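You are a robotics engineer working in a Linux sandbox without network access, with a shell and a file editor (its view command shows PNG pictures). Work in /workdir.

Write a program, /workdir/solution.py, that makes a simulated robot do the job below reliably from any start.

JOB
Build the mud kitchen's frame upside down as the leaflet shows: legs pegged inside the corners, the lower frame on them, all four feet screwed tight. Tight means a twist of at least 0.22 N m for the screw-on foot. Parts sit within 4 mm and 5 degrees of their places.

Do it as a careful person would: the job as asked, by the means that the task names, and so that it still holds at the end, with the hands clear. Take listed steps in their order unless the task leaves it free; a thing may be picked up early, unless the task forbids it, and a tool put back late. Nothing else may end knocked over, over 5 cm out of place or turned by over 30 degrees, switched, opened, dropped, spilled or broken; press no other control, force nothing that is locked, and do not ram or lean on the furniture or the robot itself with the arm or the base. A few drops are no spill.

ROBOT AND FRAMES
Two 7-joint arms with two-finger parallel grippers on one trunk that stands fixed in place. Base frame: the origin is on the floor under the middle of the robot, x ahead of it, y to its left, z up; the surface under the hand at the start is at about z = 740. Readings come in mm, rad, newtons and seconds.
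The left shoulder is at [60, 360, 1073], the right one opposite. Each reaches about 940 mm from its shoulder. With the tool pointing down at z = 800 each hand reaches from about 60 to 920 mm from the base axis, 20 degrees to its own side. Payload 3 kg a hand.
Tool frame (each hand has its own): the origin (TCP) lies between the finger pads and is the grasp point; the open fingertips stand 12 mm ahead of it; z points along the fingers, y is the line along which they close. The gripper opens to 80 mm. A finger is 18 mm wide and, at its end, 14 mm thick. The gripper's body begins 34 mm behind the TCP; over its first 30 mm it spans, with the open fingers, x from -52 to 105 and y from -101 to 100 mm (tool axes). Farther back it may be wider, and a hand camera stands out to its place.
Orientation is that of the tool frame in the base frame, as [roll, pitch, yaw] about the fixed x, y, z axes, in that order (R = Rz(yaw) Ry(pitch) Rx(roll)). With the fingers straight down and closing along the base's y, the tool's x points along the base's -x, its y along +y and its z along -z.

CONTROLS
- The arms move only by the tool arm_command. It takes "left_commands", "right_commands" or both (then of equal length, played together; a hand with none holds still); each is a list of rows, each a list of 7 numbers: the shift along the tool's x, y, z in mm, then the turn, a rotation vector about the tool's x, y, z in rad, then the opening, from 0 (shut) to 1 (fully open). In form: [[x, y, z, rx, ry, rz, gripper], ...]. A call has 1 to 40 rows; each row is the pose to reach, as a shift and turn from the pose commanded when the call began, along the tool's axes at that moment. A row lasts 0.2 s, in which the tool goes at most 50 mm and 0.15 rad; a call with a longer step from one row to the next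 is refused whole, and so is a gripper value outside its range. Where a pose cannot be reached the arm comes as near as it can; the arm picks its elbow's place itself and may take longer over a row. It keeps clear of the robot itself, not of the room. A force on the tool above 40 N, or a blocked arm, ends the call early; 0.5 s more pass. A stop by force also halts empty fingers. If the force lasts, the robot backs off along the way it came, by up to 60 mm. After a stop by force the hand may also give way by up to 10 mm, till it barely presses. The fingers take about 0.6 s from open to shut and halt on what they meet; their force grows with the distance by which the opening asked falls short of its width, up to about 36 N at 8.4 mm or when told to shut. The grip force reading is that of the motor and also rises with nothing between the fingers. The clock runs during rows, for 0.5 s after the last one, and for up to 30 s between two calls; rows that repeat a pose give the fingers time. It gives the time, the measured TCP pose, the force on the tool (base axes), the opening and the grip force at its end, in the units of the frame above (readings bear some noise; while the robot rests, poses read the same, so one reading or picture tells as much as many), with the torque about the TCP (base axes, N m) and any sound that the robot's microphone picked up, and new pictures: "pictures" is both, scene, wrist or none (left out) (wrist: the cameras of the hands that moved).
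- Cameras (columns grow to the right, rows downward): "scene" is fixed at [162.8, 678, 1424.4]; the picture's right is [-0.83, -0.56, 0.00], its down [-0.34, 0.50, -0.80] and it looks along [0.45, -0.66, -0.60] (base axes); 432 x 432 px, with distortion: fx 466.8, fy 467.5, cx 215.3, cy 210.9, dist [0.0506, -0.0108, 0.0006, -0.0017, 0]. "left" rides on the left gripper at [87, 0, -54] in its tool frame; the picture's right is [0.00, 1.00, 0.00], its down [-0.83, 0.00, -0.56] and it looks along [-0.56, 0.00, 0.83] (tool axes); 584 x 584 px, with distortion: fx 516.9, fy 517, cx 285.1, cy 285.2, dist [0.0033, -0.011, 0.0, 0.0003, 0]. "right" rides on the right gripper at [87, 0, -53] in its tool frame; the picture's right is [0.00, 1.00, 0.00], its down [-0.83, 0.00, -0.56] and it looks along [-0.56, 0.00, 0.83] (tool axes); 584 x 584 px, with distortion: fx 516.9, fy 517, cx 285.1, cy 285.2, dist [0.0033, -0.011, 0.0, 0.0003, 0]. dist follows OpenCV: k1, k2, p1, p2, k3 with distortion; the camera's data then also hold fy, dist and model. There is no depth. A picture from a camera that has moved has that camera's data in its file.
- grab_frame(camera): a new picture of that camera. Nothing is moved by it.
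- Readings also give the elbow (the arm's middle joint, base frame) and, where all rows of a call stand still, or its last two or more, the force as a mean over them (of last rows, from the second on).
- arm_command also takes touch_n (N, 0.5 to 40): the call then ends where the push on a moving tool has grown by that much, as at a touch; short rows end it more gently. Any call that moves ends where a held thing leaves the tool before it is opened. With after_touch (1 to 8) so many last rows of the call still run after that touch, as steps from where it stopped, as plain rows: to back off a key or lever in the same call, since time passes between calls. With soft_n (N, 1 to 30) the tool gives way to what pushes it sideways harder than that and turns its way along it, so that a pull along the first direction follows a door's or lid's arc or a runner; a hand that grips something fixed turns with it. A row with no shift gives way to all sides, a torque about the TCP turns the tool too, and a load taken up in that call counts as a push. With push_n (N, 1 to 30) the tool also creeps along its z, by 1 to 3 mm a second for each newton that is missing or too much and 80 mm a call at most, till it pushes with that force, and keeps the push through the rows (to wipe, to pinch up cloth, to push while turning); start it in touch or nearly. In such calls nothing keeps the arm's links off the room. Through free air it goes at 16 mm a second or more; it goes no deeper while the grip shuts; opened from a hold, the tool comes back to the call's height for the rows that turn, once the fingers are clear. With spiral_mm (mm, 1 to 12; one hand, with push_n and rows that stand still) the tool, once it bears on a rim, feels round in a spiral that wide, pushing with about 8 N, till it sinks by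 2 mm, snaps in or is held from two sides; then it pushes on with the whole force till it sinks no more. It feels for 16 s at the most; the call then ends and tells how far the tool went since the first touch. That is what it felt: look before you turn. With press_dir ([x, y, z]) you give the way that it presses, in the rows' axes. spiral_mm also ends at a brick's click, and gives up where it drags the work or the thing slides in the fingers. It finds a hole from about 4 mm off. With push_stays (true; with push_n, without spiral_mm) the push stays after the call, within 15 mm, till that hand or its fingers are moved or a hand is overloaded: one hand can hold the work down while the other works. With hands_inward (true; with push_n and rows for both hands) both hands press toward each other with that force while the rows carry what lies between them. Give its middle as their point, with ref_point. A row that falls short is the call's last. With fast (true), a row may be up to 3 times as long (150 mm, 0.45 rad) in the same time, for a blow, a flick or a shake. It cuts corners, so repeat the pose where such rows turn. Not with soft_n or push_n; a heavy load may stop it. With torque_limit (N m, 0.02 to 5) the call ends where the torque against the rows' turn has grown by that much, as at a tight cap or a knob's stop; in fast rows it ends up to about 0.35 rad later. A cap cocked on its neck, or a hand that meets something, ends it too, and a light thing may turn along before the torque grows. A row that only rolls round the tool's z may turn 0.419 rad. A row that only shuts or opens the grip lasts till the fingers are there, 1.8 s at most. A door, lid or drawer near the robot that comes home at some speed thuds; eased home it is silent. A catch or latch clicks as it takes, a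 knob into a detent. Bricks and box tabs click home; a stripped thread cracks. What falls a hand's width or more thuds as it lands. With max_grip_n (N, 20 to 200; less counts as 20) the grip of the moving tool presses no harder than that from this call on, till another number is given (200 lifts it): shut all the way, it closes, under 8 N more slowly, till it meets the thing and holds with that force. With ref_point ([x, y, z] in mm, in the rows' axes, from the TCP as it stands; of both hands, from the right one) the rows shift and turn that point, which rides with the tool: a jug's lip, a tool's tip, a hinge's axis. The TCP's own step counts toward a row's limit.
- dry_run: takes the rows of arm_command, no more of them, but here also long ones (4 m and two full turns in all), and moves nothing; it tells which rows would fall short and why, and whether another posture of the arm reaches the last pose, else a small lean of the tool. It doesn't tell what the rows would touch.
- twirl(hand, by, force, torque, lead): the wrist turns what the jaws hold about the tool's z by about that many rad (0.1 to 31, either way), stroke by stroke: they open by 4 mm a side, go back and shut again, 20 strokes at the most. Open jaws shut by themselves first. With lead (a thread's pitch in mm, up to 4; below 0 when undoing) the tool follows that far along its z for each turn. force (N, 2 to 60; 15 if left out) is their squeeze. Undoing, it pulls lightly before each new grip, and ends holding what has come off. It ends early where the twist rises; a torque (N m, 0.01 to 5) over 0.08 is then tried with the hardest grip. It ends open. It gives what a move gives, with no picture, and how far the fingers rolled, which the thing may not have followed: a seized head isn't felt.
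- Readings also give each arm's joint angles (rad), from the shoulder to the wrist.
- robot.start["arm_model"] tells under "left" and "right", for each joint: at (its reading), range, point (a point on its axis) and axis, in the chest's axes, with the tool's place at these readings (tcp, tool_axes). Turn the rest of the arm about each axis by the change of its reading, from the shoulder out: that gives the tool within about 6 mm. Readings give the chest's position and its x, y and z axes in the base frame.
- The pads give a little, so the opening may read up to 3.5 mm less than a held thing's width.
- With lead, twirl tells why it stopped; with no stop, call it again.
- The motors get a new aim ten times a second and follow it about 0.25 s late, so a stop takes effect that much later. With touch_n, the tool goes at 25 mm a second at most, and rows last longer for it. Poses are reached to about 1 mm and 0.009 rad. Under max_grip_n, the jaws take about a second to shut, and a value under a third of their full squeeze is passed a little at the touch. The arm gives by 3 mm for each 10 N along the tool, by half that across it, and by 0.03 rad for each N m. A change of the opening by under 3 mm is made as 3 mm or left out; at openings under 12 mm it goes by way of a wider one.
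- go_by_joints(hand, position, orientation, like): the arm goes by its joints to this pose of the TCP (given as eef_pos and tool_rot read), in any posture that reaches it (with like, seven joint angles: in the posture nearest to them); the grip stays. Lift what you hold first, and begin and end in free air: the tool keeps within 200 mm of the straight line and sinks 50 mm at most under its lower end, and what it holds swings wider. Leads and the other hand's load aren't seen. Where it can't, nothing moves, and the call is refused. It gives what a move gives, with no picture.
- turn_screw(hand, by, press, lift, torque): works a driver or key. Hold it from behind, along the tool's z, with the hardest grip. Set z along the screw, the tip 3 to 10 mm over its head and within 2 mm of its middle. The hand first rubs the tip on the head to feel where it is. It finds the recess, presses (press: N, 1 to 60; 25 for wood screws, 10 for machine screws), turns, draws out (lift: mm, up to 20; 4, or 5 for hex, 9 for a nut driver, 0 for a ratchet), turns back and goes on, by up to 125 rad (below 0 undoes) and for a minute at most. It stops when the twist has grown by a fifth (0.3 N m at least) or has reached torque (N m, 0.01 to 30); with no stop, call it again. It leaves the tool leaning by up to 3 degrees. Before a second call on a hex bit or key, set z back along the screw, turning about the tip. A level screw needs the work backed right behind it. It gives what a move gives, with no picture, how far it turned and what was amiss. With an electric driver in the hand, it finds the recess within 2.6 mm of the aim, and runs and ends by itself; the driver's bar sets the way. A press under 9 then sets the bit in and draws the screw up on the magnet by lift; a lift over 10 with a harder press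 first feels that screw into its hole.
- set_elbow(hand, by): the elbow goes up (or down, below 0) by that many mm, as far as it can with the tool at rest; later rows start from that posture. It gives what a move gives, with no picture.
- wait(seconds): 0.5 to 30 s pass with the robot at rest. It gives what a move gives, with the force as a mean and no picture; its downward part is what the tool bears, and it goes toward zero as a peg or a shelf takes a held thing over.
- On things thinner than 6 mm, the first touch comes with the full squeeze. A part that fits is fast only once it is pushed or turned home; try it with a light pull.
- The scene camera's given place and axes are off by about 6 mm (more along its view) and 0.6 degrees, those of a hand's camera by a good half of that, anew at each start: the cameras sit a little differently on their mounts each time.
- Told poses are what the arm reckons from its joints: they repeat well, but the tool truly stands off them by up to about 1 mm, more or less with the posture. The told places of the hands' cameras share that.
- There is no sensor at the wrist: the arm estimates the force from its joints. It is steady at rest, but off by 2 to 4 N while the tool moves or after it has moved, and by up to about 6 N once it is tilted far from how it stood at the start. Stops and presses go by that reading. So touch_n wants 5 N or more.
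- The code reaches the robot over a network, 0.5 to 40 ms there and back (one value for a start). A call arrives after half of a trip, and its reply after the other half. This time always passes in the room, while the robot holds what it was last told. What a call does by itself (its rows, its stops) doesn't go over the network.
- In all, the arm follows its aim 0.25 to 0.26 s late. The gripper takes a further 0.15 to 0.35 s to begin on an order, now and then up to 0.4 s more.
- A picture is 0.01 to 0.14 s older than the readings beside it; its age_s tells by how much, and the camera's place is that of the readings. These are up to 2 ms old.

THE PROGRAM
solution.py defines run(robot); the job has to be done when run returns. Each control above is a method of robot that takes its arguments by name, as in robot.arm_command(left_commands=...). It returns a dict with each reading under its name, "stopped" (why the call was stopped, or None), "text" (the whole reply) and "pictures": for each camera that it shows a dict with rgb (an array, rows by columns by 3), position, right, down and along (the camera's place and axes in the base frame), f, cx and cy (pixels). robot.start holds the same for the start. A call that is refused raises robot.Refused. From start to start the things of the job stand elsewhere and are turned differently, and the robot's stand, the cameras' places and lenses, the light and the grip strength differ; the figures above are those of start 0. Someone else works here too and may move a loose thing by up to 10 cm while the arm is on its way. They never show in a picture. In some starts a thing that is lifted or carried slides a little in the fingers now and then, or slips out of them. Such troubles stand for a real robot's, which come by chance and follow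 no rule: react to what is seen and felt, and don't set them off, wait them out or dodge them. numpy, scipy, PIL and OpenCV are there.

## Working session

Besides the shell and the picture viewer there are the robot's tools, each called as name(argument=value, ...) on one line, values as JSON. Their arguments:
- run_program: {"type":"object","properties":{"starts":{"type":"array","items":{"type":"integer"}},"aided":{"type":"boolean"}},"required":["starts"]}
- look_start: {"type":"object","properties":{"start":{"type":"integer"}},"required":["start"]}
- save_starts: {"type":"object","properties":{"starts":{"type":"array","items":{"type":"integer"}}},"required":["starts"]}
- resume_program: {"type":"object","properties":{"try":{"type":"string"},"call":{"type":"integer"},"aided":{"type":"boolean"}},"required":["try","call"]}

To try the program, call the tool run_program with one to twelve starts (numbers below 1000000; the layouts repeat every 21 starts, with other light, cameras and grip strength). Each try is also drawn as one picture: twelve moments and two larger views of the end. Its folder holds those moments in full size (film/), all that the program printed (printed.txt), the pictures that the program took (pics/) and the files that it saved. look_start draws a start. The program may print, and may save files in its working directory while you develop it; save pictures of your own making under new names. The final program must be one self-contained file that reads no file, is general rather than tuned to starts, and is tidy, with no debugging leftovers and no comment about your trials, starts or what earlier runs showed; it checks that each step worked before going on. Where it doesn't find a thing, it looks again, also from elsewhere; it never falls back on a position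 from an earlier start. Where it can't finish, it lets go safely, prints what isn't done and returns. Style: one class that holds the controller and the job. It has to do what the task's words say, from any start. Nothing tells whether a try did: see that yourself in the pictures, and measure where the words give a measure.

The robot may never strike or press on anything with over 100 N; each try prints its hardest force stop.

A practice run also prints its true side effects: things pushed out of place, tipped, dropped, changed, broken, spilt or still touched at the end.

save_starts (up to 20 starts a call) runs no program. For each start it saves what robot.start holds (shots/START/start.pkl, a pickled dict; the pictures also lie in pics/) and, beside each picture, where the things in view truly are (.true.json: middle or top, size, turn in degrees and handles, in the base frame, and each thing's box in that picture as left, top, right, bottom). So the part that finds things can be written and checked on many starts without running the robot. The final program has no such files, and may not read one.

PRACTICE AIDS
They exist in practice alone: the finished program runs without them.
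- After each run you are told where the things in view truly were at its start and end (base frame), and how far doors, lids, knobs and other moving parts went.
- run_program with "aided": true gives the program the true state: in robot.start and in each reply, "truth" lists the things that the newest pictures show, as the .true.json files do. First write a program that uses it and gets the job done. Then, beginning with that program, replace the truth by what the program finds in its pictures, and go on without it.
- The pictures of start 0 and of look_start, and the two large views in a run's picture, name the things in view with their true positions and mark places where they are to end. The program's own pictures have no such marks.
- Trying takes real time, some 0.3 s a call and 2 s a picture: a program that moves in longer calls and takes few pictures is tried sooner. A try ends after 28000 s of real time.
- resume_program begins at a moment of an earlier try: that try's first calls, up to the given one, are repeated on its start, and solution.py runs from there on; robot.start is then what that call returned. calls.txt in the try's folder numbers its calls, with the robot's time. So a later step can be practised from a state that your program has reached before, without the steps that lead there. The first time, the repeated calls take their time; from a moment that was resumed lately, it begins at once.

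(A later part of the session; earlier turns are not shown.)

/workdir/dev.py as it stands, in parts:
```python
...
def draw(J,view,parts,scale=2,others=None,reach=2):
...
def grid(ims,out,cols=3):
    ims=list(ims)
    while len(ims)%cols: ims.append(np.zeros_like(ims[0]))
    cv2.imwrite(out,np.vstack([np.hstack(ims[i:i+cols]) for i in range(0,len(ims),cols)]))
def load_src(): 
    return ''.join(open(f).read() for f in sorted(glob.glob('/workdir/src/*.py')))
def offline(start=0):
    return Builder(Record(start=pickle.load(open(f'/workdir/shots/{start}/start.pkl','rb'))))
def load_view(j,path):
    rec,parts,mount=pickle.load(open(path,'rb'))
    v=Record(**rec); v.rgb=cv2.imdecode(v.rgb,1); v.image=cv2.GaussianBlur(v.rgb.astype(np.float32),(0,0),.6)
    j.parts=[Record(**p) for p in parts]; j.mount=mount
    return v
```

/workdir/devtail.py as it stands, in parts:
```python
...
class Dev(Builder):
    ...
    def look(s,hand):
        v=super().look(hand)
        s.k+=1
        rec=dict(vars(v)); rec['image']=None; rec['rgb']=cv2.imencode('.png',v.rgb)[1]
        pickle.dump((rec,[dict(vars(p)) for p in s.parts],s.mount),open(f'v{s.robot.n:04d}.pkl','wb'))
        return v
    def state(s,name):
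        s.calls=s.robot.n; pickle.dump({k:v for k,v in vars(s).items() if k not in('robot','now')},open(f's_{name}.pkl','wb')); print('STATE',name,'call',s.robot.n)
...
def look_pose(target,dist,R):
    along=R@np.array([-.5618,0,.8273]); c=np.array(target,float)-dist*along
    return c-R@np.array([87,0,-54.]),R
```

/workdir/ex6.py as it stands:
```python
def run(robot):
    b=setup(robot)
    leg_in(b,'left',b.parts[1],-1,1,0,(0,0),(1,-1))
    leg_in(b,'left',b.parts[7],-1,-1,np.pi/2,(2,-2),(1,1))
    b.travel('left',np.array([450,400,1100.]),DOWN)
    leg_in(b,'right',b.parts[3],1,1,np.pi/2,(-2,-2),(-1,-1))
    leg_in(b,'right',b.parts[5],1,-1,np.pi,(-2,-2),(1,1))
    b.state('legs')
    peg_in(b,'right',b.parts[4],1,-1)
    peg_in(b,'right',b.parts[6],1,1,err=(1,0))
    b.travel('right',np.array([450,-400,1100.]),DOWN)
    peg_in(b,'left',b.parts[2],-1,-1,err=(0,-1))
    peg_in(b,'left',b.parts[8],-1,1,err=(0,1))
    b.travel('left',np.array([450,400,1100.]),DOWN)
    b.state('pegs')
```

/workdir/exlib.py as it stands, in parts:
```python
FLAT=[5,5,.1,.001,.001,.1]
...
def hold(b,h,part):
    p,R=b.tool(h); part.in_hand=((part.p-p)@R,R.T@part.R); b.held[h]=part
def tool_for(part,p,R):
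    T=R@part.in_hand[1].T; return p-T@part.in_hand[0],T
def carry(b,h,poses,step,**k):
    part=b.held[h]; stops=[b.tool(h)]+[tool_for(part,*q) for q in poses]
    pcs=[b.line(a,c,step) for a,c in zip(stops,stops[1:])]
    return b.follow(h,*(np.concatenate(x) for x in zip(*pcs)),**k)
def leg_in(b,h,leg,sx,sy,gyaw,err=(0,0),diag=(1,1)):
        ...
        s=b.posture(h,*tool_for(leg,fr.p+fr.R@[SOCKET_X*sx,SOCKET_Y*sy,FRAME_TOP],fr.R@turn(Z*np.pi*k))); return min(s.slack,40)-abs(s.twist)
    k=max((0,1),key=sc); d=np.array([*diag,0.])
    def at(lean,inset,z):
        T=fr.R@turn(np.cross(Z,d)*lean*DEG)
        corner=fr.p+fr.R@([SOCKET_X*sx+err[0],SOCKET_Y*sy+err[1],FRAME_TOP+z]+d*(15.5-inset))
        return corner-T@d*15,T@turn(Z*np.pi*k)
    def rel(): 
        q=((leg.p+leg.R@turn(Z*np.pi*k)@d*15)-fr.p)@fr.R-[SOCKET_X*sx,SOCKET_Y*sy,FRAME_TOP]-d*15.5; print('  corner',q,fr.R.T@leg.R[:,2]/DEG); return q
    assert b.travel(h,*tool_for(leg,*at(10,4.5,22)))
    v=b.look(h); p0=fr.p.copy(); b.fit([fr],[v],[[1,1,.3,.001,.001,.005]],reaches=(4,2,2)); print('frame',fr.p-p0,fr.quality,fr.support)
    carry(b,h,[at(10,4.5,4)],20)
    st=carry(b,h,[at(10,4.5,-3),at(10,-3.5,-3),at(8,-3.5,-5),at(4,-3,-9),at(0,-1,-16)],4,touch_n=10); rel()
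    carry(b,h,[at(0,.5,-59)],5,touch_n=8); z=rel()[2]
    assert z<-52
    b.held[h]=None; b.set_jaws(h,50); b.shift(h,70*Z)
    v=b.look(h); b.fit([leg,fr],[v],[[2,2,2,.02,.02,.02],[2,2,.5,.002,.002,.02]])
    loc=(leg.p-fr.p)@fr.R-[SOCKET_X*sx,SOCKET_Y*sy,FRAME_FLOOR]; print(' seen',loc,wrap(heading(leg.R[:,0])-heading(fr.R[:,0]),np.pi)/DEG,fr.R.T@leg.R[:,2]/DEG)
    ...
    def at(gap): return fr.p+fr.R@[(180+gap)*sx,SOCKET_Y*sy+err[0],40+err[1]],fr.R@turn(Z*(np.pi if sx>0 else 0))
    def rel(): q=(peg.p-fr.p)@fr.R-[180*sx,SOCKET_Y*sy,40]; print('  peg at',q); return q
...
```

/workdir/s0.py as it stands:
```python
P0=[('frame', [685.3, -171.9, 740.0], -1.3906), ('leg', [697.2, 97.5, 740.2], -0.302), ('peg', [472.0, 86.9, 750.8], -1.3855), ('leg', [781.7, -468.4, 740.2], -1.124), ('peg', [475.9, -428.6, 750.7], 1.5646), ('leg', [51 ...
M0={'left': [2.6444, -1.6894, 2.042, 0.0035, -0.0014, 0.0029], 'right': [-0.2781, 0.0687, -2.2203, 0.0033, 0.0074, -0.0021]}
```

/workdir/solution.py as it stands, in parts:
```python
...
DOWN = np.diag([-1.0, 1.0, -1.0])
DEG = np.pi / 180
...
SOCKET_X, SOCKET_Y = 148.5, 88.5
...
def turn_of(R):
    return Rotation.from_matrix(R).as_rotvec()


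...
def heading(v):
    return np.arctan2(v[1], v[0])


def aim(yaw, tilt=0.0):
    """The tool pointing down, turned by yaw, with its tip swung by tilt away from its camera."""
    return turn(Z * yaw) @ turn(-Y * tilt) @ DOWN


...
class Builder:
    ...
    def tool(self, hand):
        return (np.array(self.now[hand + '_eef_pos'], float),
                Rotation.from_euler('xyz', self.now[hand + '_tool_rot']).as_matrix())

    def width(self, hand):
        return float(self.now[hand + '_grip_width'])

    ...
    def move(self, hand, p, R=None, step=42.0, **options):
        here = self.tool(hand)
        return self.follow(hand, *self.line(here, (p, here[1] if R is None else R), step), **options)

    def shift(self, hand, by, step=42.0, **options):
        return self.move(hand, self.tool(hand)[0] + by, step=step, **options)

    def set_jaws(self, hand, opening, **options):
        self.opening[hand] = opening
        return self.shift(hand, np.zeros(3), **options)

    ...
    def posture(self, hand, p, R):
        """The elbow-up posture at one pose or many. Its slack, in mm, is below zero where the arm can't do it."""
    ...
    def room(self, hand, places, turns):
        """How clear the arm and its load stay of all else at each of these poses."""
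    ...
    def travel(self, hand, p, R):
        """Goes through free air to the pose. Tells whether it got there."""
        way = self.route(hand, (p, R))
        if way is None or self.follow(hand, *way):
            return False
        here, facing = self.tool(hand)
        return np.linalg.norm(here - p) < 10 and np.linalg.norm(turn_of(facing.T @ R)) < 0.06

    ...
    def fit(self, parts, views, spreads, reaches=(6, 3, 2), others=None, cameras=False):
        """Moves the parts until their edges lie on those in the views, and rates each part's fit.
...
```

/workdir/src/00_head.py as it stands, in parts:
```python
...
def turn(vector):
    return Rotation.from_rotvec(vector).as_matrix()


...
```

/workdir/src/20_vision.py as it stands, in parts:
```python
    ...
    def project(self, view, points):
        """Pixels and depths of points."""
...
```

View /workdir/tmp/a.png

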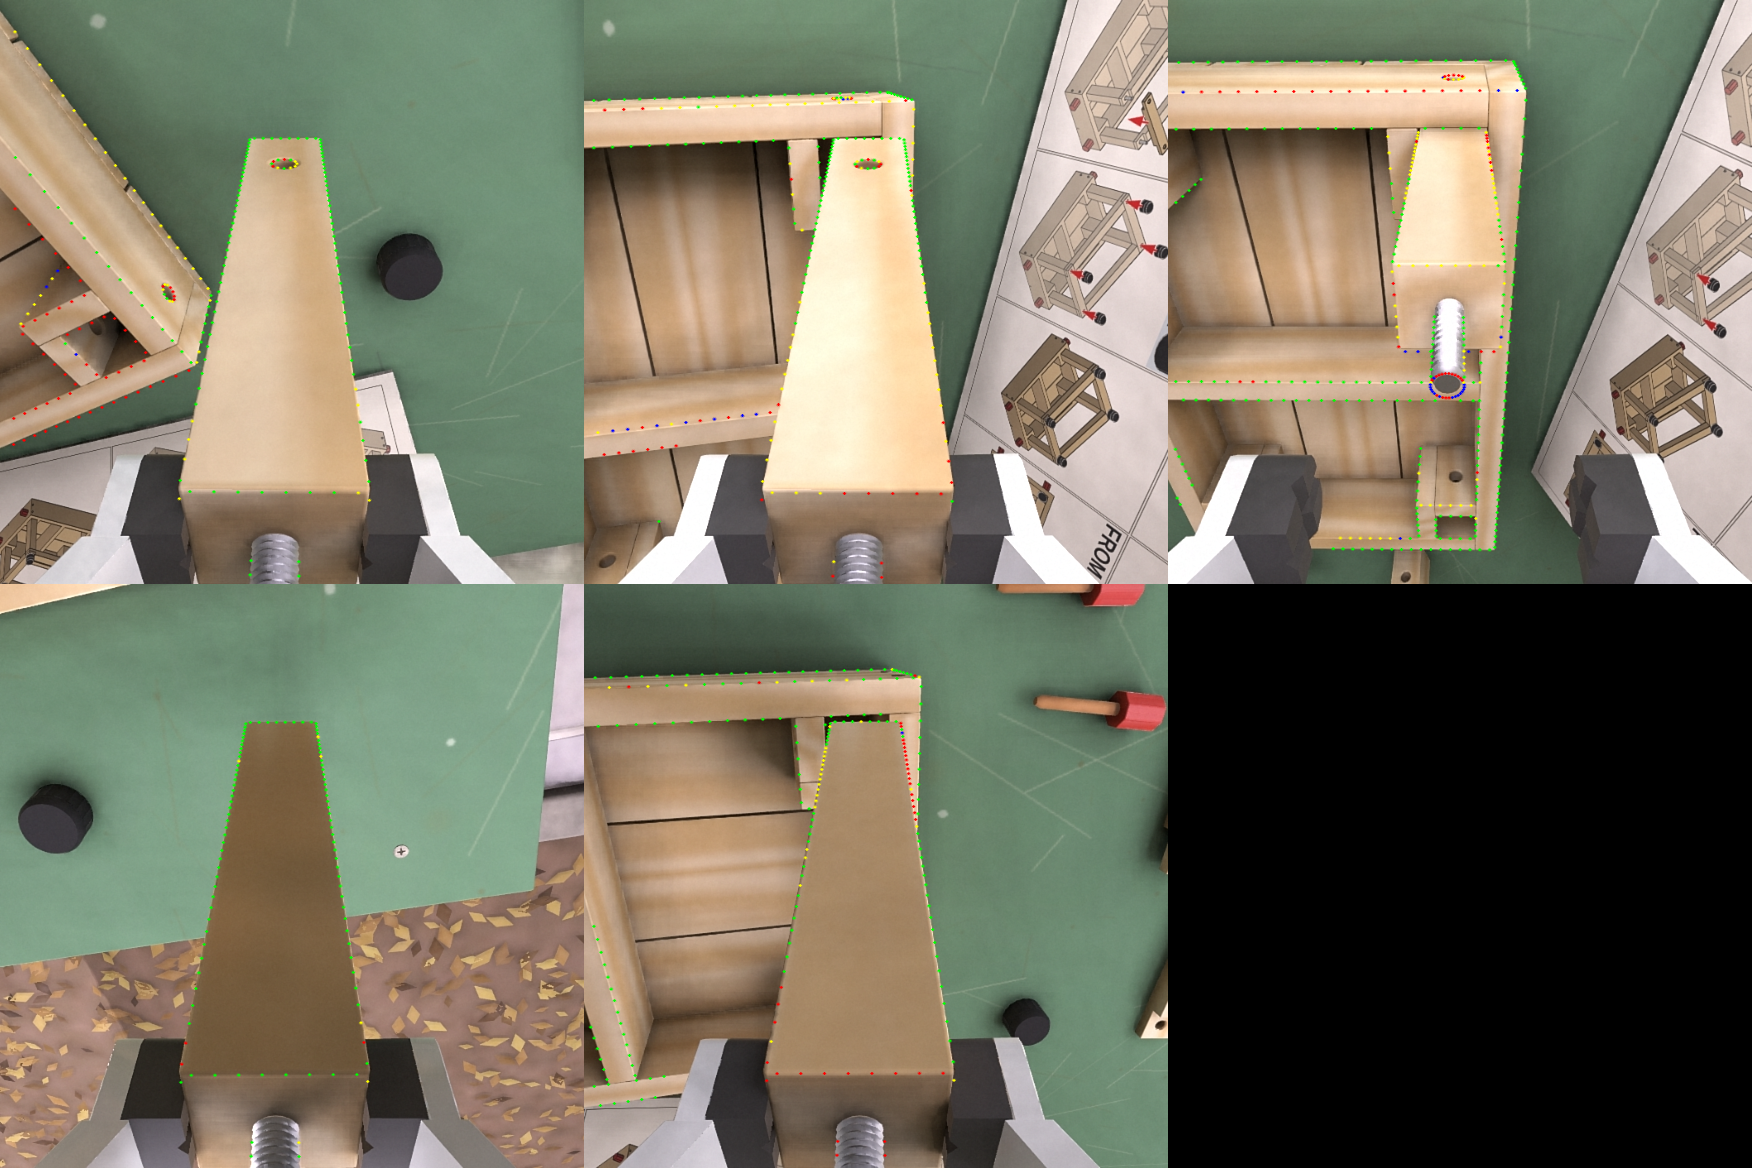

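```bash
cd /workdir && python3 - <<'E'
s=open('exlib.py').read()
old=s[s.index("    assert b.travel(h,*tool_for(leg,*at(10,4.5,22)))"):s.index("    b.held[h]=None; b.set_jaws(h,50)")]
new='''    assert b.travel(h,*tool_for(leg,*at(12,4.5,22)))
    v=b.look(h); p0=fr.p.copy(); b.fit([fr],[v],[[3,3,.5,.003,.003,.005]],reaches=(6,4,2,2)); print('frame',fr.p-p0,fr.quality,fr.support)
    carry(b,h,[at(12,4.5,4)],20)
    st=carry(b,h,[at(12,4.5,-3.3),at(12,-5,-3.3),at(12,-5,-7),at(8,-4,-9),at(4,-3,-12),at(0,-1,-18)],4,touch_n=12); rel()
    carry(b,h,[at(0,.5,-59)],5,touch_n=8); z=rel()[2]
    assert z<-52
'''
s=s.replace(old,new)
open('exlib.py','w').write(s)
E
cat src/*.py devtail.py s0.py exlib.py ex6.py > solution.py
```

```text
(no output)
```

run_program(starts=[0], aided=true)

```text
start 0: the program crashed; ended at 152 s after 110 calls; force stops 1, the hardest at 40 N; side effects: fr peg0 is still touched; picture: runs/009_start0/film.png
truly, at the start (base frame, mm): upturned top frame middle [685.0, -171.0, 773.0], turned -80.0 degrees; pine leg middle [697.0, 98.0, 839.0], turned -18.0 degrees; red locking peg middle [474.0, 74.0, 751.0], turned -4.0 degrees; pine leg middle [781.0, -468.0, 839.0], turned -64.0 degrees; red locking peg middle [475.0, -414.0, 751.0], turned -15.0 degrees; pine leg middle [510.0, -527.0, 839.0], turned -164.0 degrees; red locking peg middle [499.0, -314.0, 751.0], turned -13.0 degrees; pine leg middle [545.0, 367.0, 839.0], turned -10.0 degrees; red locking peg middle [536.0, 115.0, 751.0], turned -11.0 degrees; long lower rail middle [639.0, 277.0, 749.0], turned 0.0 degrees; short lower rail middle [536.0, 217.0, 749.0], turned -176.0 degrees; long lower rail middle [594.0, -588.0, 749.0], turned 0.0 degrees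; short lower rail middle [582.0, -675.0, 749.0], turned 2.0 degrees; screw-on foot middle [784.0, 143.0, 750.0], turned -59.0 degrees; screw-on foot middle [655.0, -490.0, 750.0], turned 143.0 degrees; screw-on foot middle [486.0, -231.0, 750.0], turned -150.0 degrees
truly, at the end (base frame, mm): upturned top frame middle [685.0, -173.0, 773.0], turned -79.0 degrees; pine leg middle [745.0, -11.0, 849.0], turned -79.0 degrees; red locking peg middle [558.0, 32.0, 777.0], turned -76.0 degrees; pine leg middle [800.0, -303.0, 849.0], turned -79.0 degrees; red locking peg middle [499.0, -314.0, 751.0], turned 2.0 degrees; pine leg middle [572.0, -43.0, 849.0], turned -79.0 degrees; red locking peg middle [536.0, 115.0, 751.0], turned -11.0 degrees; long lower rail middle [639.0, 277.0, 749.0], turned 0.0 degrees; short lower rail middle [536.0, 217.0, 749.0], turned -176.0 degrees; long lower rail middle [594.0, -588.0, 749.0], turned 0.0 degrees; short lower rail middle [582.0, -675.0, 749.0], turned 2.0 degrees; screw-on foot middle [784.0, 143.0, 750.0], turned -59.0 degrees; screw-on foot middle [486.0, -231.0, 750.0], turned -150.0 degrees; screw-on foot middle [675.0, 393.0, 750.0], turned 50.0 degrees; leaflet middle [962.0, -92.0, 873.0], turned -90.0 degrees
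, 0.07] w29.7 {'touch_n': 8} stopped in row 9 (right hand): the force on the tool changed by as muc 
  corner [ -1.78  -1.71 -53.74] [-0.04 -0.   57.3 ]
 seen [0.31 0.79 2.54] -0.09612461681635409 [-0.55 -0.12 57.29]
STATE legs call 61
peg [-0.02  0.51  0.02] 0.8888888888888888 144
in hand [-13.78  -0.05   8.58] [-14.48  -1.08   8.54] [ 0.08  0.39 -0.97] 0.5555555555555556 [0.13 0.31 0.16 0.28 0.67 0.29]
  peg at [60.44 -0.01 -0.88]
   #72 107s arm_c r n13 p[632.5, -393.6, 782.4] F[-1.4, 0.3, 0.4] T[0.0, -0.18, -0.02] w21.0 {'touch_n': 6}  
  peg at [11.93 -0.08  0.33]
   #78 113s arm_c r n12 p[635.9, -401.8, 786.8] F[0.9, -5.3, 0.4] T[-0.05, 0.08, 0.0] w0.0 {'touch_n': 6}  
pusher [216.78 -88.11  49.24]
frame [0.58 3.32 0.38] 0.9888888888888889 0.48863636363636365
  peg at [6.32 0.34 1.89]
peg [0.57 0.86 0.01] 0.8148148148148148 132
   #85 120s arm_c r n3 p[501.8, -344.0, 775.1] F[-0.1, 0.5, 0.6] T[-0.06, 0.0, -0.03] w44.0  stopped in row 3 (right hand): the force on the tool passed its limit  
in hand [-9.72  0.7  29.42] [-9.6   0.59 29.51] [-0.   -0.03 -0.03] 0.0 [1.69 1.82 1.7  1.69 1.71 1.68]
  peg at [60.02  0.06 -0.41]
   #91 132s arm_c r n13 p[810.2, -358.1, 803.6] F[0.5, 0.0, 0.4] T[0.07, 0.11, 0.03] w0.0 {'touch_n': 6}  
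  peg at [11.23  1.58  0.09]
   #97 138s arm_c r n12 p[809.5, -364.6, 786.6] F[-0.7, -0.3, 1.2] T[0.1, -0.13, 0.01] w0.0 {'touch_n': 6}  
pusher [214.27  88.68  49.22]
frame [ 0.44 -0.53  0.34] 0.9484536082474226 0.07954545454545454
  peg at [ 2.67  0.47 -0.63]
peg [ 0.6  -0.86  0.02] 0.7160493827160493 116
in hand [-14.47   0.3    8.15] [-14.66   0.6    7.53] [ 0.05 -0.71  0.12] 0.8484848484848485 [0.48 0.47 0.63 1.06 0.71 1.06]
  peg at [-59.39  -0.32  -0.61]
   #110 152s arm_c l n12 p[552.1, 59.9, 780.8] F[-0.9, -1.4, -0.4] T[0.24, 0.19, -0.09] w21.0 {'touch_n': 6} stopped in row 4 (left hand): the force on the tool changed by as much 
  peg at [-53.63  -0.54  -1.8 ]
Traceback (most recent call last):
  File "solution.py", line 656, in run
    peg_in(b,'left',b.parts[2],-1,-1,err=(0,-1))
    ~~~~~~^^^^^^^^^^^^^^^^^^^^^^^^^^^^^^^^^^^^^^
  File "solution.py", line 639, in peg_in
    st=carry(b,h,[at(12)],4,touch_n=6); assert rel()[0]*sx<16
                                               ^^^^^^^^^^^^^^
AssertionError
```

```bash
cd /workdir && ls runs/009_start0 | tr '\n' ' '; head -32 runs/009_start0/printed.txt | cut -c1-150 | grep -v '^leg\|^in hand'; cat > tmp/t7.py <<'E'
exec(open('dev.py').read()); exec(load_src())
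J=offline(0); ims=[]
for n,i in ((81,4),(100,4),(107,2)):
    try: v=load_view(J,f'runs/009_start0/v{n:04d}.pkl')
    except Exception as e: print(e); continue
    fr=J.parts[0]; peg=J.parts[i]
    if n==81:
        J.fit([fr],[v],[[3,3,.3,.002,.002,.02]],reaches=(12,8,4,2,2))
        peg.p,peg.R=fr.p+fr.R@[180,-88.5,40.5],fr.R@turn(Z*np.pi)
    im=draw(J,v,[fr,peg],3); c=J.project(v,peg.p[None])[0][0]*3; c=np.clip(c,300,1452).astype(int)
    ims.append(im[c[1]-300:c[1]+300,c[0]-300:c[0]+300])
grid(ims,'tmp/a.png',3)
E
python3 tmp/t7.py
```

```text
calls.txt film film.png pics printed.txt s_legs.pkl solution.py v0002.pkl v0007.pkl v0009.pkl v0015.pkl v0017.pkl v0022.pkl v0024.pkl v0030.pkl v0033.pkl v0038.pkl v0040.pkl v0046.pkl v0048.pkl v0053.pkl v0055.pkl v0061.pkl v0064.pkl v0069.pkl v0075.pkl v0081.pkl v0083.pkl v0088.pkl v0094.pkl v0100.pkl v0102.pkl v0107.pkl frame [-0.71  0.18  0.16] 0.9076923076923077 59
   #11 16s arm_c l n23 p[742.8, -10.4, 955.1] F[0.4, -1.1, -0.7] T[0.15, 0.3, -0.03] w29.7 {'touch_n': 12}  
  corner [  0.57  -1.28 -18.76] [ 0.09 -0.05 57.3 ]
   #12 18s arm_c l n9 p[744.8, -9.1, 917.7] F[-1.4, -0.3, 4.3] T[0.05, 0.48, -0.06] w29.7 {'touch_n': 8}  
  corner [ -0.87   0.43 -56.16] [ 0.27  0.12 57.3 ]
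 seen [0.4  0.35 0.39] 0.15878706397652947 [ 0.27  0.02 57.3 ]
frame [-1.05  1.5   0.31] 0.8933333333333333 67
   #26 40s arm_c l n23 p[570.4, -45.3, 954.6] F[1.5, 0.4, -0.6] T[0.03, 0.29, -0.2] w29.7 {'touch_n': 12}  
  corner [  2.86  -1.01 -18.28] [ 0.01  0.13 57.3 ]
   #27 42s arm_c l n9 p[568.6, -44.6, 917.9] F[0.1, 0.6, 1.1] T[0.02, 0.2, -0.04] w29.7 {'touch_n': 8} stopped in row 9 (left hand): the force on the 
  corner [  1.88  -2.07 -54.94] [ 0.07 -0.11 57.3 ]
 seen [-0.03 -1.2   2.47] -0.9937190840072275 [ 0.78  0.13 57.29]
frame [ 1.85 -0.52  0.09] 0.625 45
   #42 62s arm_c r n23 p[795.2, -299.1, 953.8] F[-0.9, 0.1, -1.4] T[0.03, 0.01, 0.08] w29.7 {'touch_n': 12}  
  corner [ -2.11  -3.34 -18.2 ] [-0.06 -0.09 57.3 ]
   #43 65s arm_c r n9 p[798.0, -300.1, 919.4] F[1.5, -0.4, -0.1] T[-0.28, 0.08, 0.01] w29.7 {'touch_n': 8} stopped in row 9 (right hand): the force on
  corner [ -0.78  -0.7  -52.58] [-0.   -0.09 57.3 ]
 seen [ 0.66 -1.27  5.06] 0.33054236489353567 [-0.73 -0.32 57.29]
frame [-0.99  0.01  0.1 ] 0.8333333333333334 55
   #57 84s arm_c r n23 p[623.1, -333.3, 954.1] F[1.2, -1.3, -1.4] T[0.07, -0.34, 0.06] w29.7 {'touch_n': 12}  
  corner [ -0.66  -0.91 -17.98] [ 0.07 -0.   57.3 ]
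   #58 86s arm_c r n9 p[622.0, -332.0, 918.3] F[2.1, -0.1, 1.3] T[-0.07, -0.06, 0.07] w29.7 {'touch_n': 8} stopped in row 9 (right hand): the force on
  corner [ -1.78  -1.71 -53.74] [-0.04 -0.   57.3 ]
 seen [0.31 0.79 2.54] -0.09612461681635409 [-0.55 -0.12 57.29]
```

View /workdir/tmp/a.png

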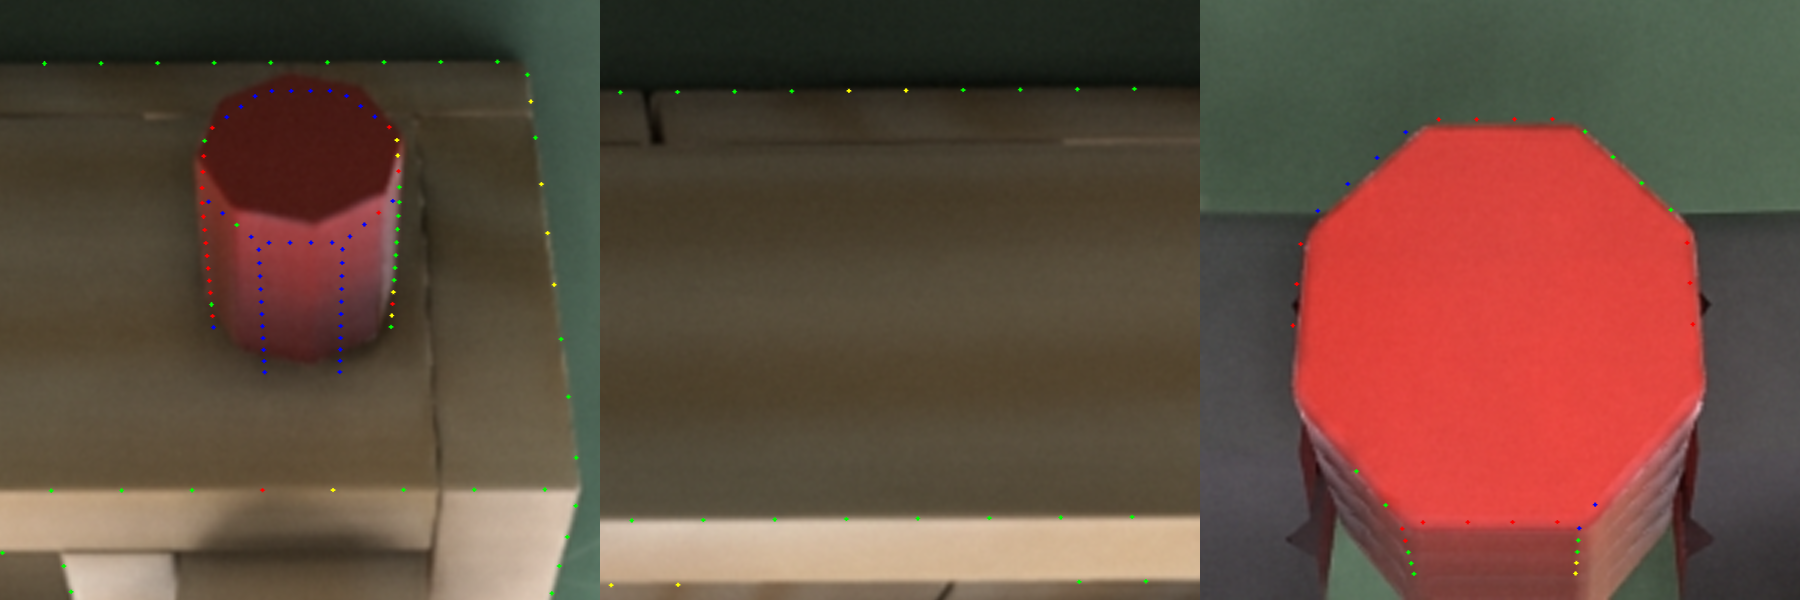

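```bash
cd /workdir && cat >> exlib.py <<'E'
def seat_legs(b):
    fr=b.parts[0]
    for l in b.parts:
        if l.kind=='leg':
            q=(l.p-fr.p)@fr.R; l.p=fr.p+fr.R@[SOCKET_X*np.sign(q[0]),SOCKET_Y*np.sign(q[1]),10]; l.R=fr.R.copy()
def rail_pick(b,h,rail,flip=0):
    b.opening[h]=54
    R=aim(heading(rail.R[:,0])+flip*np.pi)
    assert b.travel(h,*look_pose(rail.p,400,aim(heading(rail.R[:,0])+flip*np.pi,-25*DEG)))
    v=b.look(h); p0=rail.p.copy(); b.fit([rail],[v],[FLAT]); print('rail',rail.p-p0,rail.quality,rail.support,rail.doubt[:2])
    R=aim(heading(rail.R[:,0])+flip*np.pi)
    assert b.travel(h,rail.p+50*Z,R)
    v=b.look(h); p0=rail.p.copy(); r=copy.copy(rail); b.fit([r],[v],[FLAT]); print('rail near',r.p-p0,r.quality,r.support,r.doubt[:2])
    assert not b.move(h,rail.p+6*Z,R,step=15); b.set_jaws(h,0); hold(b,h,rail); b.shift(h,30*Z,step=20)
    v=b.look(h); old=rail.in_hand
    b.fit([rail],[v],[np.diag([.1,.1,.1,1e-4,1e-4,1e-3])+np.pad(np.outer(rail.R[:,1],rail.R[:,1])*9,(0,3))],reaches=(16,8,4,2)); hold(b,h,rail); print('in hand',old[0],rail.in_hand[0],turn_of(rail.in_hand[1]@old[1].T)/DEG,rail.quality)
def rail_pose(b,h,rail,s,z,err=(0,0,0),roll=0):
    fr=b.parts[0]
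    c,a=([0,SOCKET_Y*s,0],0) if rail.kind=='long rail' else ([SOCKET_X*s,0,0],np.pi/2)
    def pose(k): return fr.p+fr.R@(c+turn(Z*a)@[err[0],err[1],z]),fr.R@turn(Z*(a+err[2]))@turn(X*roll)@turn(Z*np.pi*k)
    def sc(k):
        q=b.posture(h,*tool_for(rail,*pose(k))); return min(q.slack,40)-abs(q.twist)
    return pose(max((0,1),key=sc))
def truth(b,h,word):
    print([(t['centre'],t['yaw'],t['tilt']) for t in b.robot.grab_frame(camera=h)['truth'] if word in t['name']])
E
cat > ex7.py <<'E'
def run(robot):
    b=Dev(robot,'/workdir/runs/009_start0/s_legs.pkl'); seat_legs(b); fr=b.parts[0]
    assert b.travel('right',np.array([450,-450,1100.]),DOWN)
    h='left'; rail=b.parts[9]
    b.opening[h]=80
    for sx in (-1,1):
        assert b.travel(h,*look_pose(fr.p+fr.R@[SOCKET_X*sx,-SOCKET_Y,190],190,aim(heading(-fr.R[:,0]))))
        v=b.look(h); p0=fr.p.copy(); b.fit([fr],[v],[[3,3,.5,.002,.002,.02]]); print('frame',fr.p-p0,fr.quality); seat_legs(b)
        leg=min((l for l in b.parts if l.kind=='leg'),key=lambda l:np.linalg.norm(l.p-fr.p-fr.R@[SOCKET_X*sx,-SOCKET_Y,0]))
        b.fit([leg],[v],[[1,1,.3,.01,.01,.02]]); print('stud',(leg.p+199*leg.R[:,2]-fr.p)@fr.R,leg.quality)
    rail_pick(b,h,rail)
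    assert b.travel(h,*tool_for(rail,*rail_pose(b,h,rail,-1,209+9+12)))
    b.state('rail')
    def rel(): q=(rail.p-fr.p)@fr.R-[0,-SOCKET_Y,218]; print('  rail',q,turn_of(fr.R.T@rail.R@turn(Z*np.pi*(rail.R[:,0]@fr.R[:,0]<0)))/DEG); return q
    for err in [(0,0,0),(1.5,0,0),(-1.5,0,0),(0,1.5,0),(0,-1.5,0),(3,0,0),(-3,0,0),(0,3,0),(0,-3,0)]:
        print(err)
        carry(b,h,[rail_pose(b,h,rail,-1,218+4,err)],10); rel()
        st=carry(b,h,[rail_pose(b,h,rail,-1,218-7,err)],2,touch_n=5); rel()
        v=b.look(h); r=copy.copy(rail); b.fit([r],[v],[[1,1,1,.03,.03,.03]],reaches=(16,8,4,2)); print('   seen',(r.p-rail.p)@rail.R,turn_of(rail.R.T@r.R)/DEG,r.quality)
        b.shift(h,14*Z,step=5)
E
cat src/*.py devtail.py s0.py exlib.py ex7.py > solution.py
```

```text
(no output)
```

resume_program(try="009_start0", call=61, aided=true)

```text
start 0: the program crashed; ended at 103 s after 5 calls; force stops 0; side effects: none; picture: runs/010_start0/film.png
truly, at the start (base frame, mm): upturned top frame middle [685.0, -171.0, 773.0], turned -80.0 degrees; pine leg middle [697.0, 98.0, 839.0], turned -18.0 degrees; red locking peg middle [474.0, 74.0, 751.0], turned -4.0 degrees; pine leg middle [781.0, -468.0, 839.0], turned -64.0 degrees; red locking peg middle [475.0, -414.0, 751.0], turned -15.0 degrees; pine leg middle [510.0, -527.0, 839.0], turned -164.0 degrees; red locking peg middle [499.0, -314.0, 751.0], turned -13.0 degrees; pine leg middle [545.0, 367.0, 839.0], turned -10.0 degrees; red locking peg middle [536.0, 115.0, 751.0], turned -11.0 degrees; long lower rail middle [639.0, 277.0, 749.0], turned 0.0 degrees; short lower rail middle [536.0, 217.0, 749.0], turned -176.0 degrees; long lower rail middle [594.0, -588.0, 749.0], turned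 0.0 degrees; short lower rail middle [582.0, -675.0, 749.0], turned 2.0 degrees; screw-on foot middle [784.0, 143.0, 750.0], turned -59.0 degrees; screw-on foot middle [655.0, -490.0, 750.0], turned 143.0 degrees; screw-on foot middle [486.0, -231.0, 750.0], turned -150.0 degrees
truly, at the end (base frame, mm): upturned top frame middle [684.0, -172.0, 773.0], turned -80.0 degrees; pine leg middle [745.0, -9.0, 849.0], turned -80.0 degrees; red locking peg middle [474.0, 74.0, 751.0], turned -4.0 degrees; pine leg middle [798.0, -302.0, 849.0], turned -80.0 degrees; red locking peg middle [475.0, -414.0, 751.0], turned -15.0 degrees; pine leg middle [624.0, -334.0, 849.0], turned 100.0 degrees; red locking peg middle [499.0, -314.0, 751.0], turned -13.0 degrees; pine leg middle [571.0, -41.0, 849.0], turned -80.0 degrees; red locking peg middle [536.0, 115.0, 751.0], turned -11.0 degrees; long lower rail middle [639.0, 277.0, 749.0], turned 0.0 degrees; short lower rail middle [536.0, 217.0, 749.0], turned -176.0 degrees; long lower rail middle [594.0, -588.0, 749.0], turned 0.0 degrees; short lower rail middle [582.0, -675.0, 749.0], turned 2.0 degrees; screw-on foot middle [784.0, 143.0, 750.0], turned -59.0 degrees; screw-on foot middle [655.0, -490.0, 750.0], turned 143.0 degrees; screw-on foot middle [486.0, -231.0, 750.0], turned -150.0 degrees
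frame [-1.19  1.17  0.59] 0.9880952380952381
stud [-149.23  -88.09  209.  ] 0.7928571428571428
Traceback (most recent call last):
  File "solution.py", line 676, in run
    assert b.travel(h,*look_pose(fr.p+fr.R@[SOCKET_X*sx,-SOCKET_Y,190],190,aim(heading(-fr.R[:,0]))))
           ~~~~~~~~^^^^^^^^^^^^^^^^^^^^^^^^^^^^^^^^^^^^^^^^^^^^^^^^^^^^^^^^^^^^^^^^^^^^^^^^^^^^^^^^^^
AssertionError
```

```bash
cd /workdir && cat >> exlib.py <<'E'
def go_look(b,h,target,dist,tilts=(-25,-10,5),yaws=None):
    C=[look_pose(target,dist,aim(y,t*DEG)) for t in tilts for y in (np.arange(24)*15*DEG if yaws is None else yaws)]
    P,R=(np.array(x) for x in zip(*C)); q=b.posture(h,P,R); room=b.room(h,P,R); here=b.posture(h,*b.tool(h))
    cost=np.abs(q.twist-here.twist)+np.repeat(np.arange(len(tilts)),len(C)//len(tilts))+np.where((q.slack>10)&(room>15),0,1e3)
    for i in np.argsort(cost)[:4]:
        if cost[i]<1e3 and b.travel(h,P[i],R[i]): return b.look(h)
    raise Exception('no look')
E
python3 - <<'E'
s=open('/workdir/ex7.py').read()
s=s.replace("""        assert b.travel(h,*look_pose(fr.p+fr.R@[SOCKET_X*sx,-SOCKET_Y,190],190,aim(heading(-fr.R[:,0]))))
        v=b.look(h);""","""        v=go_look(b,h,fr.p+fr.R@[SOCKET_X*sx,-SOCKET_Y,190],190,(-10,5,20));""")
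open('/workdir/ex7.py','w').write(s)
s=open('/workdir/exlib.py').read()
s=s.replace("""    assert b.travel(h,*look_pose(rail.p,400,aim(heading(rail.R[:,0])+flip*np.pi,-25*DEG)))
    v=b.look(h);""","""    v=go_look(b,h,rail.p,380);""")
open('/workdir/exlib.py','w').write(s)
E
cat src/*.py devtail.py s0.py exlib.py ex7.py > solution.py
```

```text
(no output)
```

resume_program(try="009_start0", call=61, aided=true)

```text
start 0: the program crashed; ended at 102 s after 10 calls; force stops 1, the hardest at 40 N; side effects: fr short0 is still touched; picture: runs/011_start0/film.png
truly, at the start (base frame, mm): upturned top frame middle [685.0, -171.0, 773.0], turned -80.0 degrees; pine leg middle [697.0, 98.0, 839.0], turned -18.0 degrees; red locking peg middle [474.0, 74.0, 751.0], turned -4.0 degrees; pine leg middle [781.0, -468.0, 839.0], turned -64.0 degrees; red locking peg middle [475.0, -414.0, 751.0], turned -15.0 degrees; pine leg middle [510.0, -527.0, 839.0], turned -164.0 degrees; red locking peg middle [499.0, -314.0, 751.0], turned -13.0 degrees; pine leg middle [545.0, 367.0, 839.0], turned -10.0 degrees; red locking peg middle [536.0, 115.0, 751.0], turned -11.0 degrees; long lower rail middle [639.0, 277.0, 749.0], turned 0.0 degrees; short lower rail middle [536.0, 217.0, 749.0], turned -176.0 degrees; long lower rail middle [594.0, -588.0, 749.0], turned 0.0 degrees; short lower rail middle [582.0, -675.0, 749.0], turned 2.0 degrees; screw-on foot middle [784.0, 143.0, 750.0], turned -59.0 degrees; screw-on foot middle [655.0, -490.0, 750.0], turned 143.0 degrees; screw-on foot middle [486.0, -231.0, 750.0], turned -150.0 degrees
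truly, at the end (base frame, mm): upturned top frame middle [684.0, -172.0, 773.0], turned -80.0 degrees; pine leg middle [745.0, -9.0, 849.0], turned -80.0 degrees; red locking peg middle [474.0, 74.0, 751.0], turned -4.0 degrees; pine leg middle [798.0, -302.0, 849.0], turned -80.0 degrees; red locking peg middle [475.0, -414.0, 751.0], turned -15.0 degrees; pine leg middle [624.0, -334.0, 849.0], turned 100.0 degrees; red locking peg middle [499.0, -314.0, 751.0], turned -13.0 degrees; pine leg middle [571.0, -41.0, 849.0], turned -80.0 degrees; red locking peg middle [536.0, 115.0, 751.0], turned -11.0 degrees; long lower rail middle [639.0, 277.0, 749.0], turned 0.0 degrees; short lower rail middle [536.0, 214.0, 768.0], turned -174.0 degrees; long lower rail middle [594.0, -588.0, 749.0], turned 0.0 degrees; short lower rail middle [582.0, -675.0, 749.0], turned 2.0 degrees; screw-on foot middle [655.0, -490.0, 750.0], turned 143.0 degrees; screw-on foot middle [486.0, -231.0, 750.0], turned -150.0 degrees; screw-on foot middle [675.0, 393.0, 750.0], turned 50.0 degrees
frame [1.28 1.02 2.07] 0.8985507246376812
stud [-149.33  -88.26  208.86] 0.9583333333333334
frame [ 0.66 -1.12  0.79] 0.8953488372093024
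stud [149.28 -87.98 209.12] 0.8143712574850299
rail [ 0.09 -1.46  0.03] 0.9863013698630136 216 [0.17 0.08]
rail near [0. 0. 0.] 0.0 0 [5. 5.]
   #71 102s arm_c l n3 p[639.1, 276.0, 762.8] F[0.2, 0.1, 2.6] T[-0.07, 0.32, -0.11] w53.8  stopped in row 3 (left hand): the force on the tool passed its limit a 
Traceback (most recent call last):
  File "solution.py", line 685, in run
    rail_pick(b,h,rail)
    ~~~~~~~~~^^^^^^^^^^
  File "solution.py", line 657, in rail_pick
    assert not b.move(h,rail.p+6*Z,R,step=15); b.set_jaws(h,0); hold(b,h,rail); b.shift(h,30*Z,step=20)
           ^^^^^^^^^^^^^^^^^^^^^^^^^^^^^^^^^^
AssertionError
```

```bash
cd /workdir && python3 - <<'E'
s=open('/workdir/exlib.py').read()
s=s.replace("b.opening[h]=54","b.opening[h]=40").replace("b.fit([r],[v],[FLAT]);","b.fit([r],[v],[FLAT],others=[]);")
open('/workdir/exlib.py','w').write(s)
s=open('/workdir/ex7.py').read()
s=s.replace("reaches=(16,8,4,2));","reaches=(16,8,4,2),others=[]);").replace("[[3,3,.5,.002,.002,.02]]); print('frame'","[[3,3,.1,.001,.001,.02]]); print('frame'")
open('/workdir/ex7.py','w').write(s)
E
cat src/*.py devtail.py s0.py exlib.py ex7.py > solution.py
```

```text
(no output)
```

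resume_program(try="009_start0", call=61, aided=true)

```text
start 0: the program ran to its end; ended at 142 s after 50 calls; force stops 0; side effects: fr long0 is still touched; picture: runs/012_start0/film.png
truly, at the start (base frame, mm): upturned top frame middle [685.0, -171.0, 773.0], turned -80.0 degrees; pine leg middle [697.0, 98.0, 839.0], turned -18.0 degrees; red locking peg middle [474.0, 74.0, 751.0], turned -4.0 degrees; pine leg middle [781.0, -468.0, 839.0], turned -64.0 degrees; red locking peg middle [475.0, -414.0, 751.0], turned -15.0 degrees; pine leg middle [510.0, -527.0, 839.0], turned -164.0 degrees; red locking peg middle [499.0, -314.0, 751.0], turned -13.0 degrees; pine leg middle [545.0, 367.0, 839.0], turned -10.0 degrees; red locking peg middle [536.0, 115.0, 751.0], turned -11.0 degrees; long lower rail middle [639.0, 277.0, 749.0], turned 0.0 degrees; short lower rail middle [536.0, 217.0, 749.0], turned -176.0 degrees; long lower rail middle [594.0, -588.0, 749.0], turned 0.0 degrees; short lower rail middle [582.0, -675.0, 749.0], turned 2.0 degrees; screw-on foot middle [784.0, 143.0, 750.0], turned -59.0 degrees; screw-on foot middle [655.0, -490.0, 750.0], turned 143.0 degrees; screw-on foot middle [486.0, -231.0, 750.0], turned -150.0 degrees
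truly, at the end (base frame, mm): upturned top frame middle [684.0, -172.0, 773.0], turned -80.0 degrees; pine leg middle [745.0, -9.0, 849.0], turned -80.0 degrees; red locking peg middle [474.0, 74.0, 751.0], turned -4.0 degrees; pine leg middle [798.0, -302.0, 849.0], turned -80.0 degrees; red locking peg middle [475.0, -414.0, 751.0], turned -15.0 degrees; pine leg middle [624.0, -333.0, 849.0], turned 100.0 degrees; red locking peg middle [499.0, -314.0, 751.0], turned -13.0 degrees; pine leg middle [570.0, -42.0, 850.0], turned -80.0 degrees; red locking peg middle [536.0, 115.0, 751.0], turned -11.0 degrees; long lower rail middle [595.0, -190.0, 963.0], turned -80.0 degrees; short lower rail middle [536.0, 217.0, 749.0], turned -176.0 degrees; long lower rail middle [594.0, -588.0, 749.0], turned 0.0 degrees; short lower rail middle [582.0, -675.0, 749.0], turned 2.0 degrees; screw-on foot middle [784.0, 143.0, 750.0], turned -59.0 degrees; screw-on foot middle [655.0, -490.0, 750.0], turned 143.0 degrees; screw-on foot middle [486.0, -231.0, 750.0], turned -150.0 degrees
0.1, 0.0, 1.0] T[0.15, 0.24, 0.09] w29.7 {'touch_n': 5}  
  rail [-0.6  -0.17 -6.92] [-0.16 -0.11  0.36]
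   seen [ 0.    0.4  -0.23] [-0.07 -0.25  0.07] 0.9705882352941176
(1.5, 0, 0)
  rail [1.57 0.56 3.88] [-0.05 -0.11 -0.21]
   #81 115s arm_c l n6 p[598.4, -192.4, 963.6] F[-0.6, 0.0, 0.4] T[0.16, 0.23, 0.27] w29.7 {'touch_n': 5} stopped in row 5 (left hand): the force on the tool changed by as much 
  rail [1.59 0.28 2.19] [ 0.25  0.12 -0.21]
   seen [ 0.    0.33 -0.31] [-0.05 -0.21  0.09] 1.0
(-1.5, 0, 0)
  rail [-1.46  0.17  3.48] [-0.28  0.01  0.25]
   #85 119s arm_c l n6 p[597.8, -189.8, 954.4] F[-0.8, -1.0, 0.3] T[0.11, 0.33, 0.02] w29.7 {'touch_n': 5}  
  rail [-1.08  0.17 -7.02] [ 0.25  0.18 -0.21]
   seen [ 0.    0.53 -0.2 ] [-0.1  -0.16  0.08] 0.9705882352941176
(0, 1.5, 0)
  rail [-0.52  1.42  4.48] [-0.22  0.01  0.31]
   #89 122s arm_c l n6 p[599.2, -190.4, 953.9] F[-0.4, 1.8, -0.7] T[0.18, 0.21, 0.12] w29.7 {'touch_n': 5}  
  rail [-0.21  1.43 -7.52] [ 0.14 -0.1  -0.15]
   seen [ 0.    0.57 -0.2 ] [-0.11 -0.22  0.14] 0.9705882352941176
(0, -1.5, 0)
  rail [-0.78 -1.13  3.88] [ 0.14 -0.1  -0.15]
   #93 126s arm_c l n6 p[596.5, -191.9, 954.3] F[-0.5, -0.7, -1.0] T[0.18, 0.25, -0.05] w29.7 {'touch_n': 5}  
  rail [ 0.78 -1.5  -7.12] [ 0.14 -0.1  -0.15]
   seen [ 0.    0.55 -0.04] [-0.12 -0.18  0.13] 1.0
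(3, 0, 0)
  rail [ 3.11 -0.25  4.29] [-0.05  0.29  0.36]
   #97 129s arm_c l n6 p[598.1, -194.2, 963.6] F[-0.2, 0.6, -0.6] T[0.1, 0.23, -0.26] w29.7 {'touch_n': 5} stopped in row 5 (left hand): the force on the tool changed by as much 
  rail [ 3.3  -0.39  2.18] [-0.16  0.12  0.08]
   seen [ 0.    0.63 -0.24] [-0.12 -0.36  0.15] 1.0
(-3, 0, 0)
  rail [-3.39  0.23  3.58] [-0.16  0.12  0.08]
   #101 133s arm_c l n6 p[597.0, -187.9, 954.4] F[-0.1, 0.6, 0.3] T[0.05, 0.28, 0.09] w29.7 {'touch_n': 5}  
  rail [-3.04 -0.3  -7.02] [ 0.08 -0.39  0.08]
   seen [ 0.    0.44 -0.18] [-0.08 -0.24  0.11] 0.9705882352941176
(0, 3, 0)
  rail [-0.11  2.58  3.99] [-0.16  0.07 -0.04]
   #105 137s arm_c l n6 p[601.1, -191.3, 955.2] F[-0.7, 1.3, 2.2] T[-0.3, 0.19, 0.13] w29.7 {'touch_n': 5}  
  rail [ 1.04  3.12 -6.22] [ 0.01 -0.33 -0.04]
   seen [ 0.01  0.69 -0.21] [-0.15 -2.95  0.14] 1.0
(0, -3, 0)
  rail [ 0.41 -2.44  3.78] [ 0.37 -0.22 -0.03]
   #109 140s arm_c l n6 p[594.5, -191.0, 953.8] F[-0.7, 0.0, -0.9] T[0.1, 0.09, -0.01] w29.7 {'touch_n': 5}  
  rail [-0.44 -3.34 -7.62] [-0.16 -0.33 -0.04]
   seen [ 0.01  0.64 -0.25] [-0.17 -3.03  0.16] 0.9117647058823529
```

```bash
cd /workdir && cut -c1-130 $(ls -d runs/*|tail -1)/printed.txt | head -30
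```

```text
frame [1.19 0.83 0.01] 0.5797101449275363
stud [-149.    -88.27  208.94] 0.9702380952380952
frame [-0.1  -2.5   0.01] 0.9130434782608695
stud [149.51 -88.15 209.2 ] 0.874251497005988
rail [ 0.48 -0.97  0.03] 0.9814814814814815 212 [0.14 0.08]
rail near [ 0.08  1.27 -0.04] 1.0 87 [5.   0.04]
in hand [0.54 0.43 5.77] [0.54 0.1  5.71] [ 0.    0.1  -0.19] 1.0
STATE rail call 75
(0, 0, 0)
  rail [-0.9   0.02  2.78] [ 0.25  0.12 -0.09]
   #77 111s arm_c l n5 p[597.6, -190.3, 954.5] F[0.1, 0.0, 1.0] T[0.15, 0.24, 0.09] w29.7 {'touch_n': 5}  
  rail [-0.6  -0.17 -6.92] [-0.16 -0.11  0.36]
   seen [ 0.    0.4  -0.23] [-0.07 -0.25  0.07] 0.9705882352941176
(1.5, 0, 0)
  rail [1.57 0.56 3.88] [-0.05 -0.11 -0.21]
   #81 115s arm_c l n6 p[598.4, -192.4, 963.6] F[-0.6, 0.0, 0.4] T[0.16, 0.23, 0.27] w29.7 {'touch_n': 5} stopped in row 5 (left h
  rail [1.59 0.28 2.19] [ 0.25  0.12 -0.21]
   seen [ 0.    0.33 -0.31] [-0.05 -0.21  0.09] 1.0
(-1.5, 0, 0)
  rail [-1.46  0.17  3.48] [-0.28  0.01  0.25]
   #85 119s arm_c l n6 p[597.8, -189.8, 954.4] F[-0.8, -1.0, 0.3] T[0.11, 0.33, 0.02] w29.7 {'touch_n': 5}  
  rail [-1.08  0.17 -7.02] [ 0.25  0.18 -0.21]
   seen [ 0.    0.53 -0.2 ] [-0.1  -0.16  0.08] 0.9705882352941176
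(0, 1.5, 0)
  rail [-0.52  1.42  4.48] [-0.22  0.01  0.31]
   #89 122s arm_c l n6 p[599.2, -190.4, 953.9] F[-0.4, 1.8, -0.7] T[0.18, 0.21, 0.12] w29.7 {'touch_n': 5}  
  rail [-0.21  1.43 -7.52] [ 0.14 -0.1  -0.15]
   seen [ 0.    0.57 -0.2 ] [-0.11 -0.22  0.14] 0.9705882352941176
(0, -1.5, 0)
  rail [-0.78 -1.13  3.88] [ 0.14 -0.1  -0.15]
```

```bash
cd /workdir && cat >> exlib.py <<'E'
def rail_put(b,h,rail,s):
    fr=b.parts[0]
    assert b.travel(h,*tool_for(rail,*rail_pose(b,h,rail,s,218+12)))
    for err in [(0,0,0),(-2,0,0),(2,0,0),(0,2,0),(0,-2,0)]:
        carry(b,h,[rail_pose(b,h,rail,s,218+13,err)],10)
        st=carry(b,h,[rail_pose(b,h,rail,s,189+1.5,err)],3,touch_n=5); z=rail.p[2]-740
        v=b.look(h); r=copy.copy(rail); b.fit([r],[v],[[1,1,1,.03,.03,.03]],reaches=(16,8,4,2),others=[]); print('   seen',z,(r.p-rail.p)@rail.R,turn_of(rail.R.T@r.R)/DEG,r.quality)
        if z<196: break
    b.held[h]=None; b.set_jaws(h,50); b.shift(h,60*Z); rail.p,rail.R=rail_pose(b,h,rail,s,189)
def foot_pick(b,h,foot,yaw):
    b.opening[h]=50; R=aim(yaw)
    assert b.travel(h,foot.p+80*Z,R)
    v=b.look(h); p0=foot.p.copy(); b.fit([foot],[v],[[4,4,.1,.001,.001,.001]],reaches=(12,6,3,2)); print('foot',foot.p-p0,foot.quality)
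    assert not b.move(h,foot.p+15.5*Z,R,step=12,touch_n=15); b.set_jaws(h,0); hold(b,h,foot); b.shift(h,30*Z,step=20); print('w',b.width(h))
    v=b.look(h); old=foot.in_hand
    b.fit([foot],[v],[[2,2,.3,.01,.01,.001]],reaches=(16,8,4,2)); hold(b,h,foot); print('in hand',old[0],foot.in_hand[0],turn_of(foot.in_hand[1]@old[1].T)/DEG,foot.quality)
E
cat > ex8.py <<'E'
def run(robot):
    b=Dev(robot,'/workdir/runs/012_start0/s_rail.pkl'); fr=b.parts[0]; b.robot.verbose=True
    rail_put(b,'left',b.parts[9],-1)
    assert b.travel('left',np.array([450,400,1100.]),DOWN)
    rail_pick(b,'right',b.parts[11]); rail_put(b,'right',b.parts[11],1)
    rail_pick(b,'right',b.parts[12]); rail_put(b,'right',b.parts[12],1)
    assert b.travel('right',np.array([450,-450,1100.]),DOWN)
    rail_pick(b,'left',b.parts[10]); rail_put(b,'left',b.parts[10],-1)
    b.state('rails')
    h='left'; b.opening[h]=80
    v=go_look(b,h,fr.p+fr.R@[-SOCKET_X,-SOCKET_Y,200],170,(-10,5,20))
    foot_pick(b,h,b.parts[13],0)
    b.state('foot')
E
cat src/*.py devtail.py s0.py exlib.py ex8.py > solution.py
```

```text
(no output)
```

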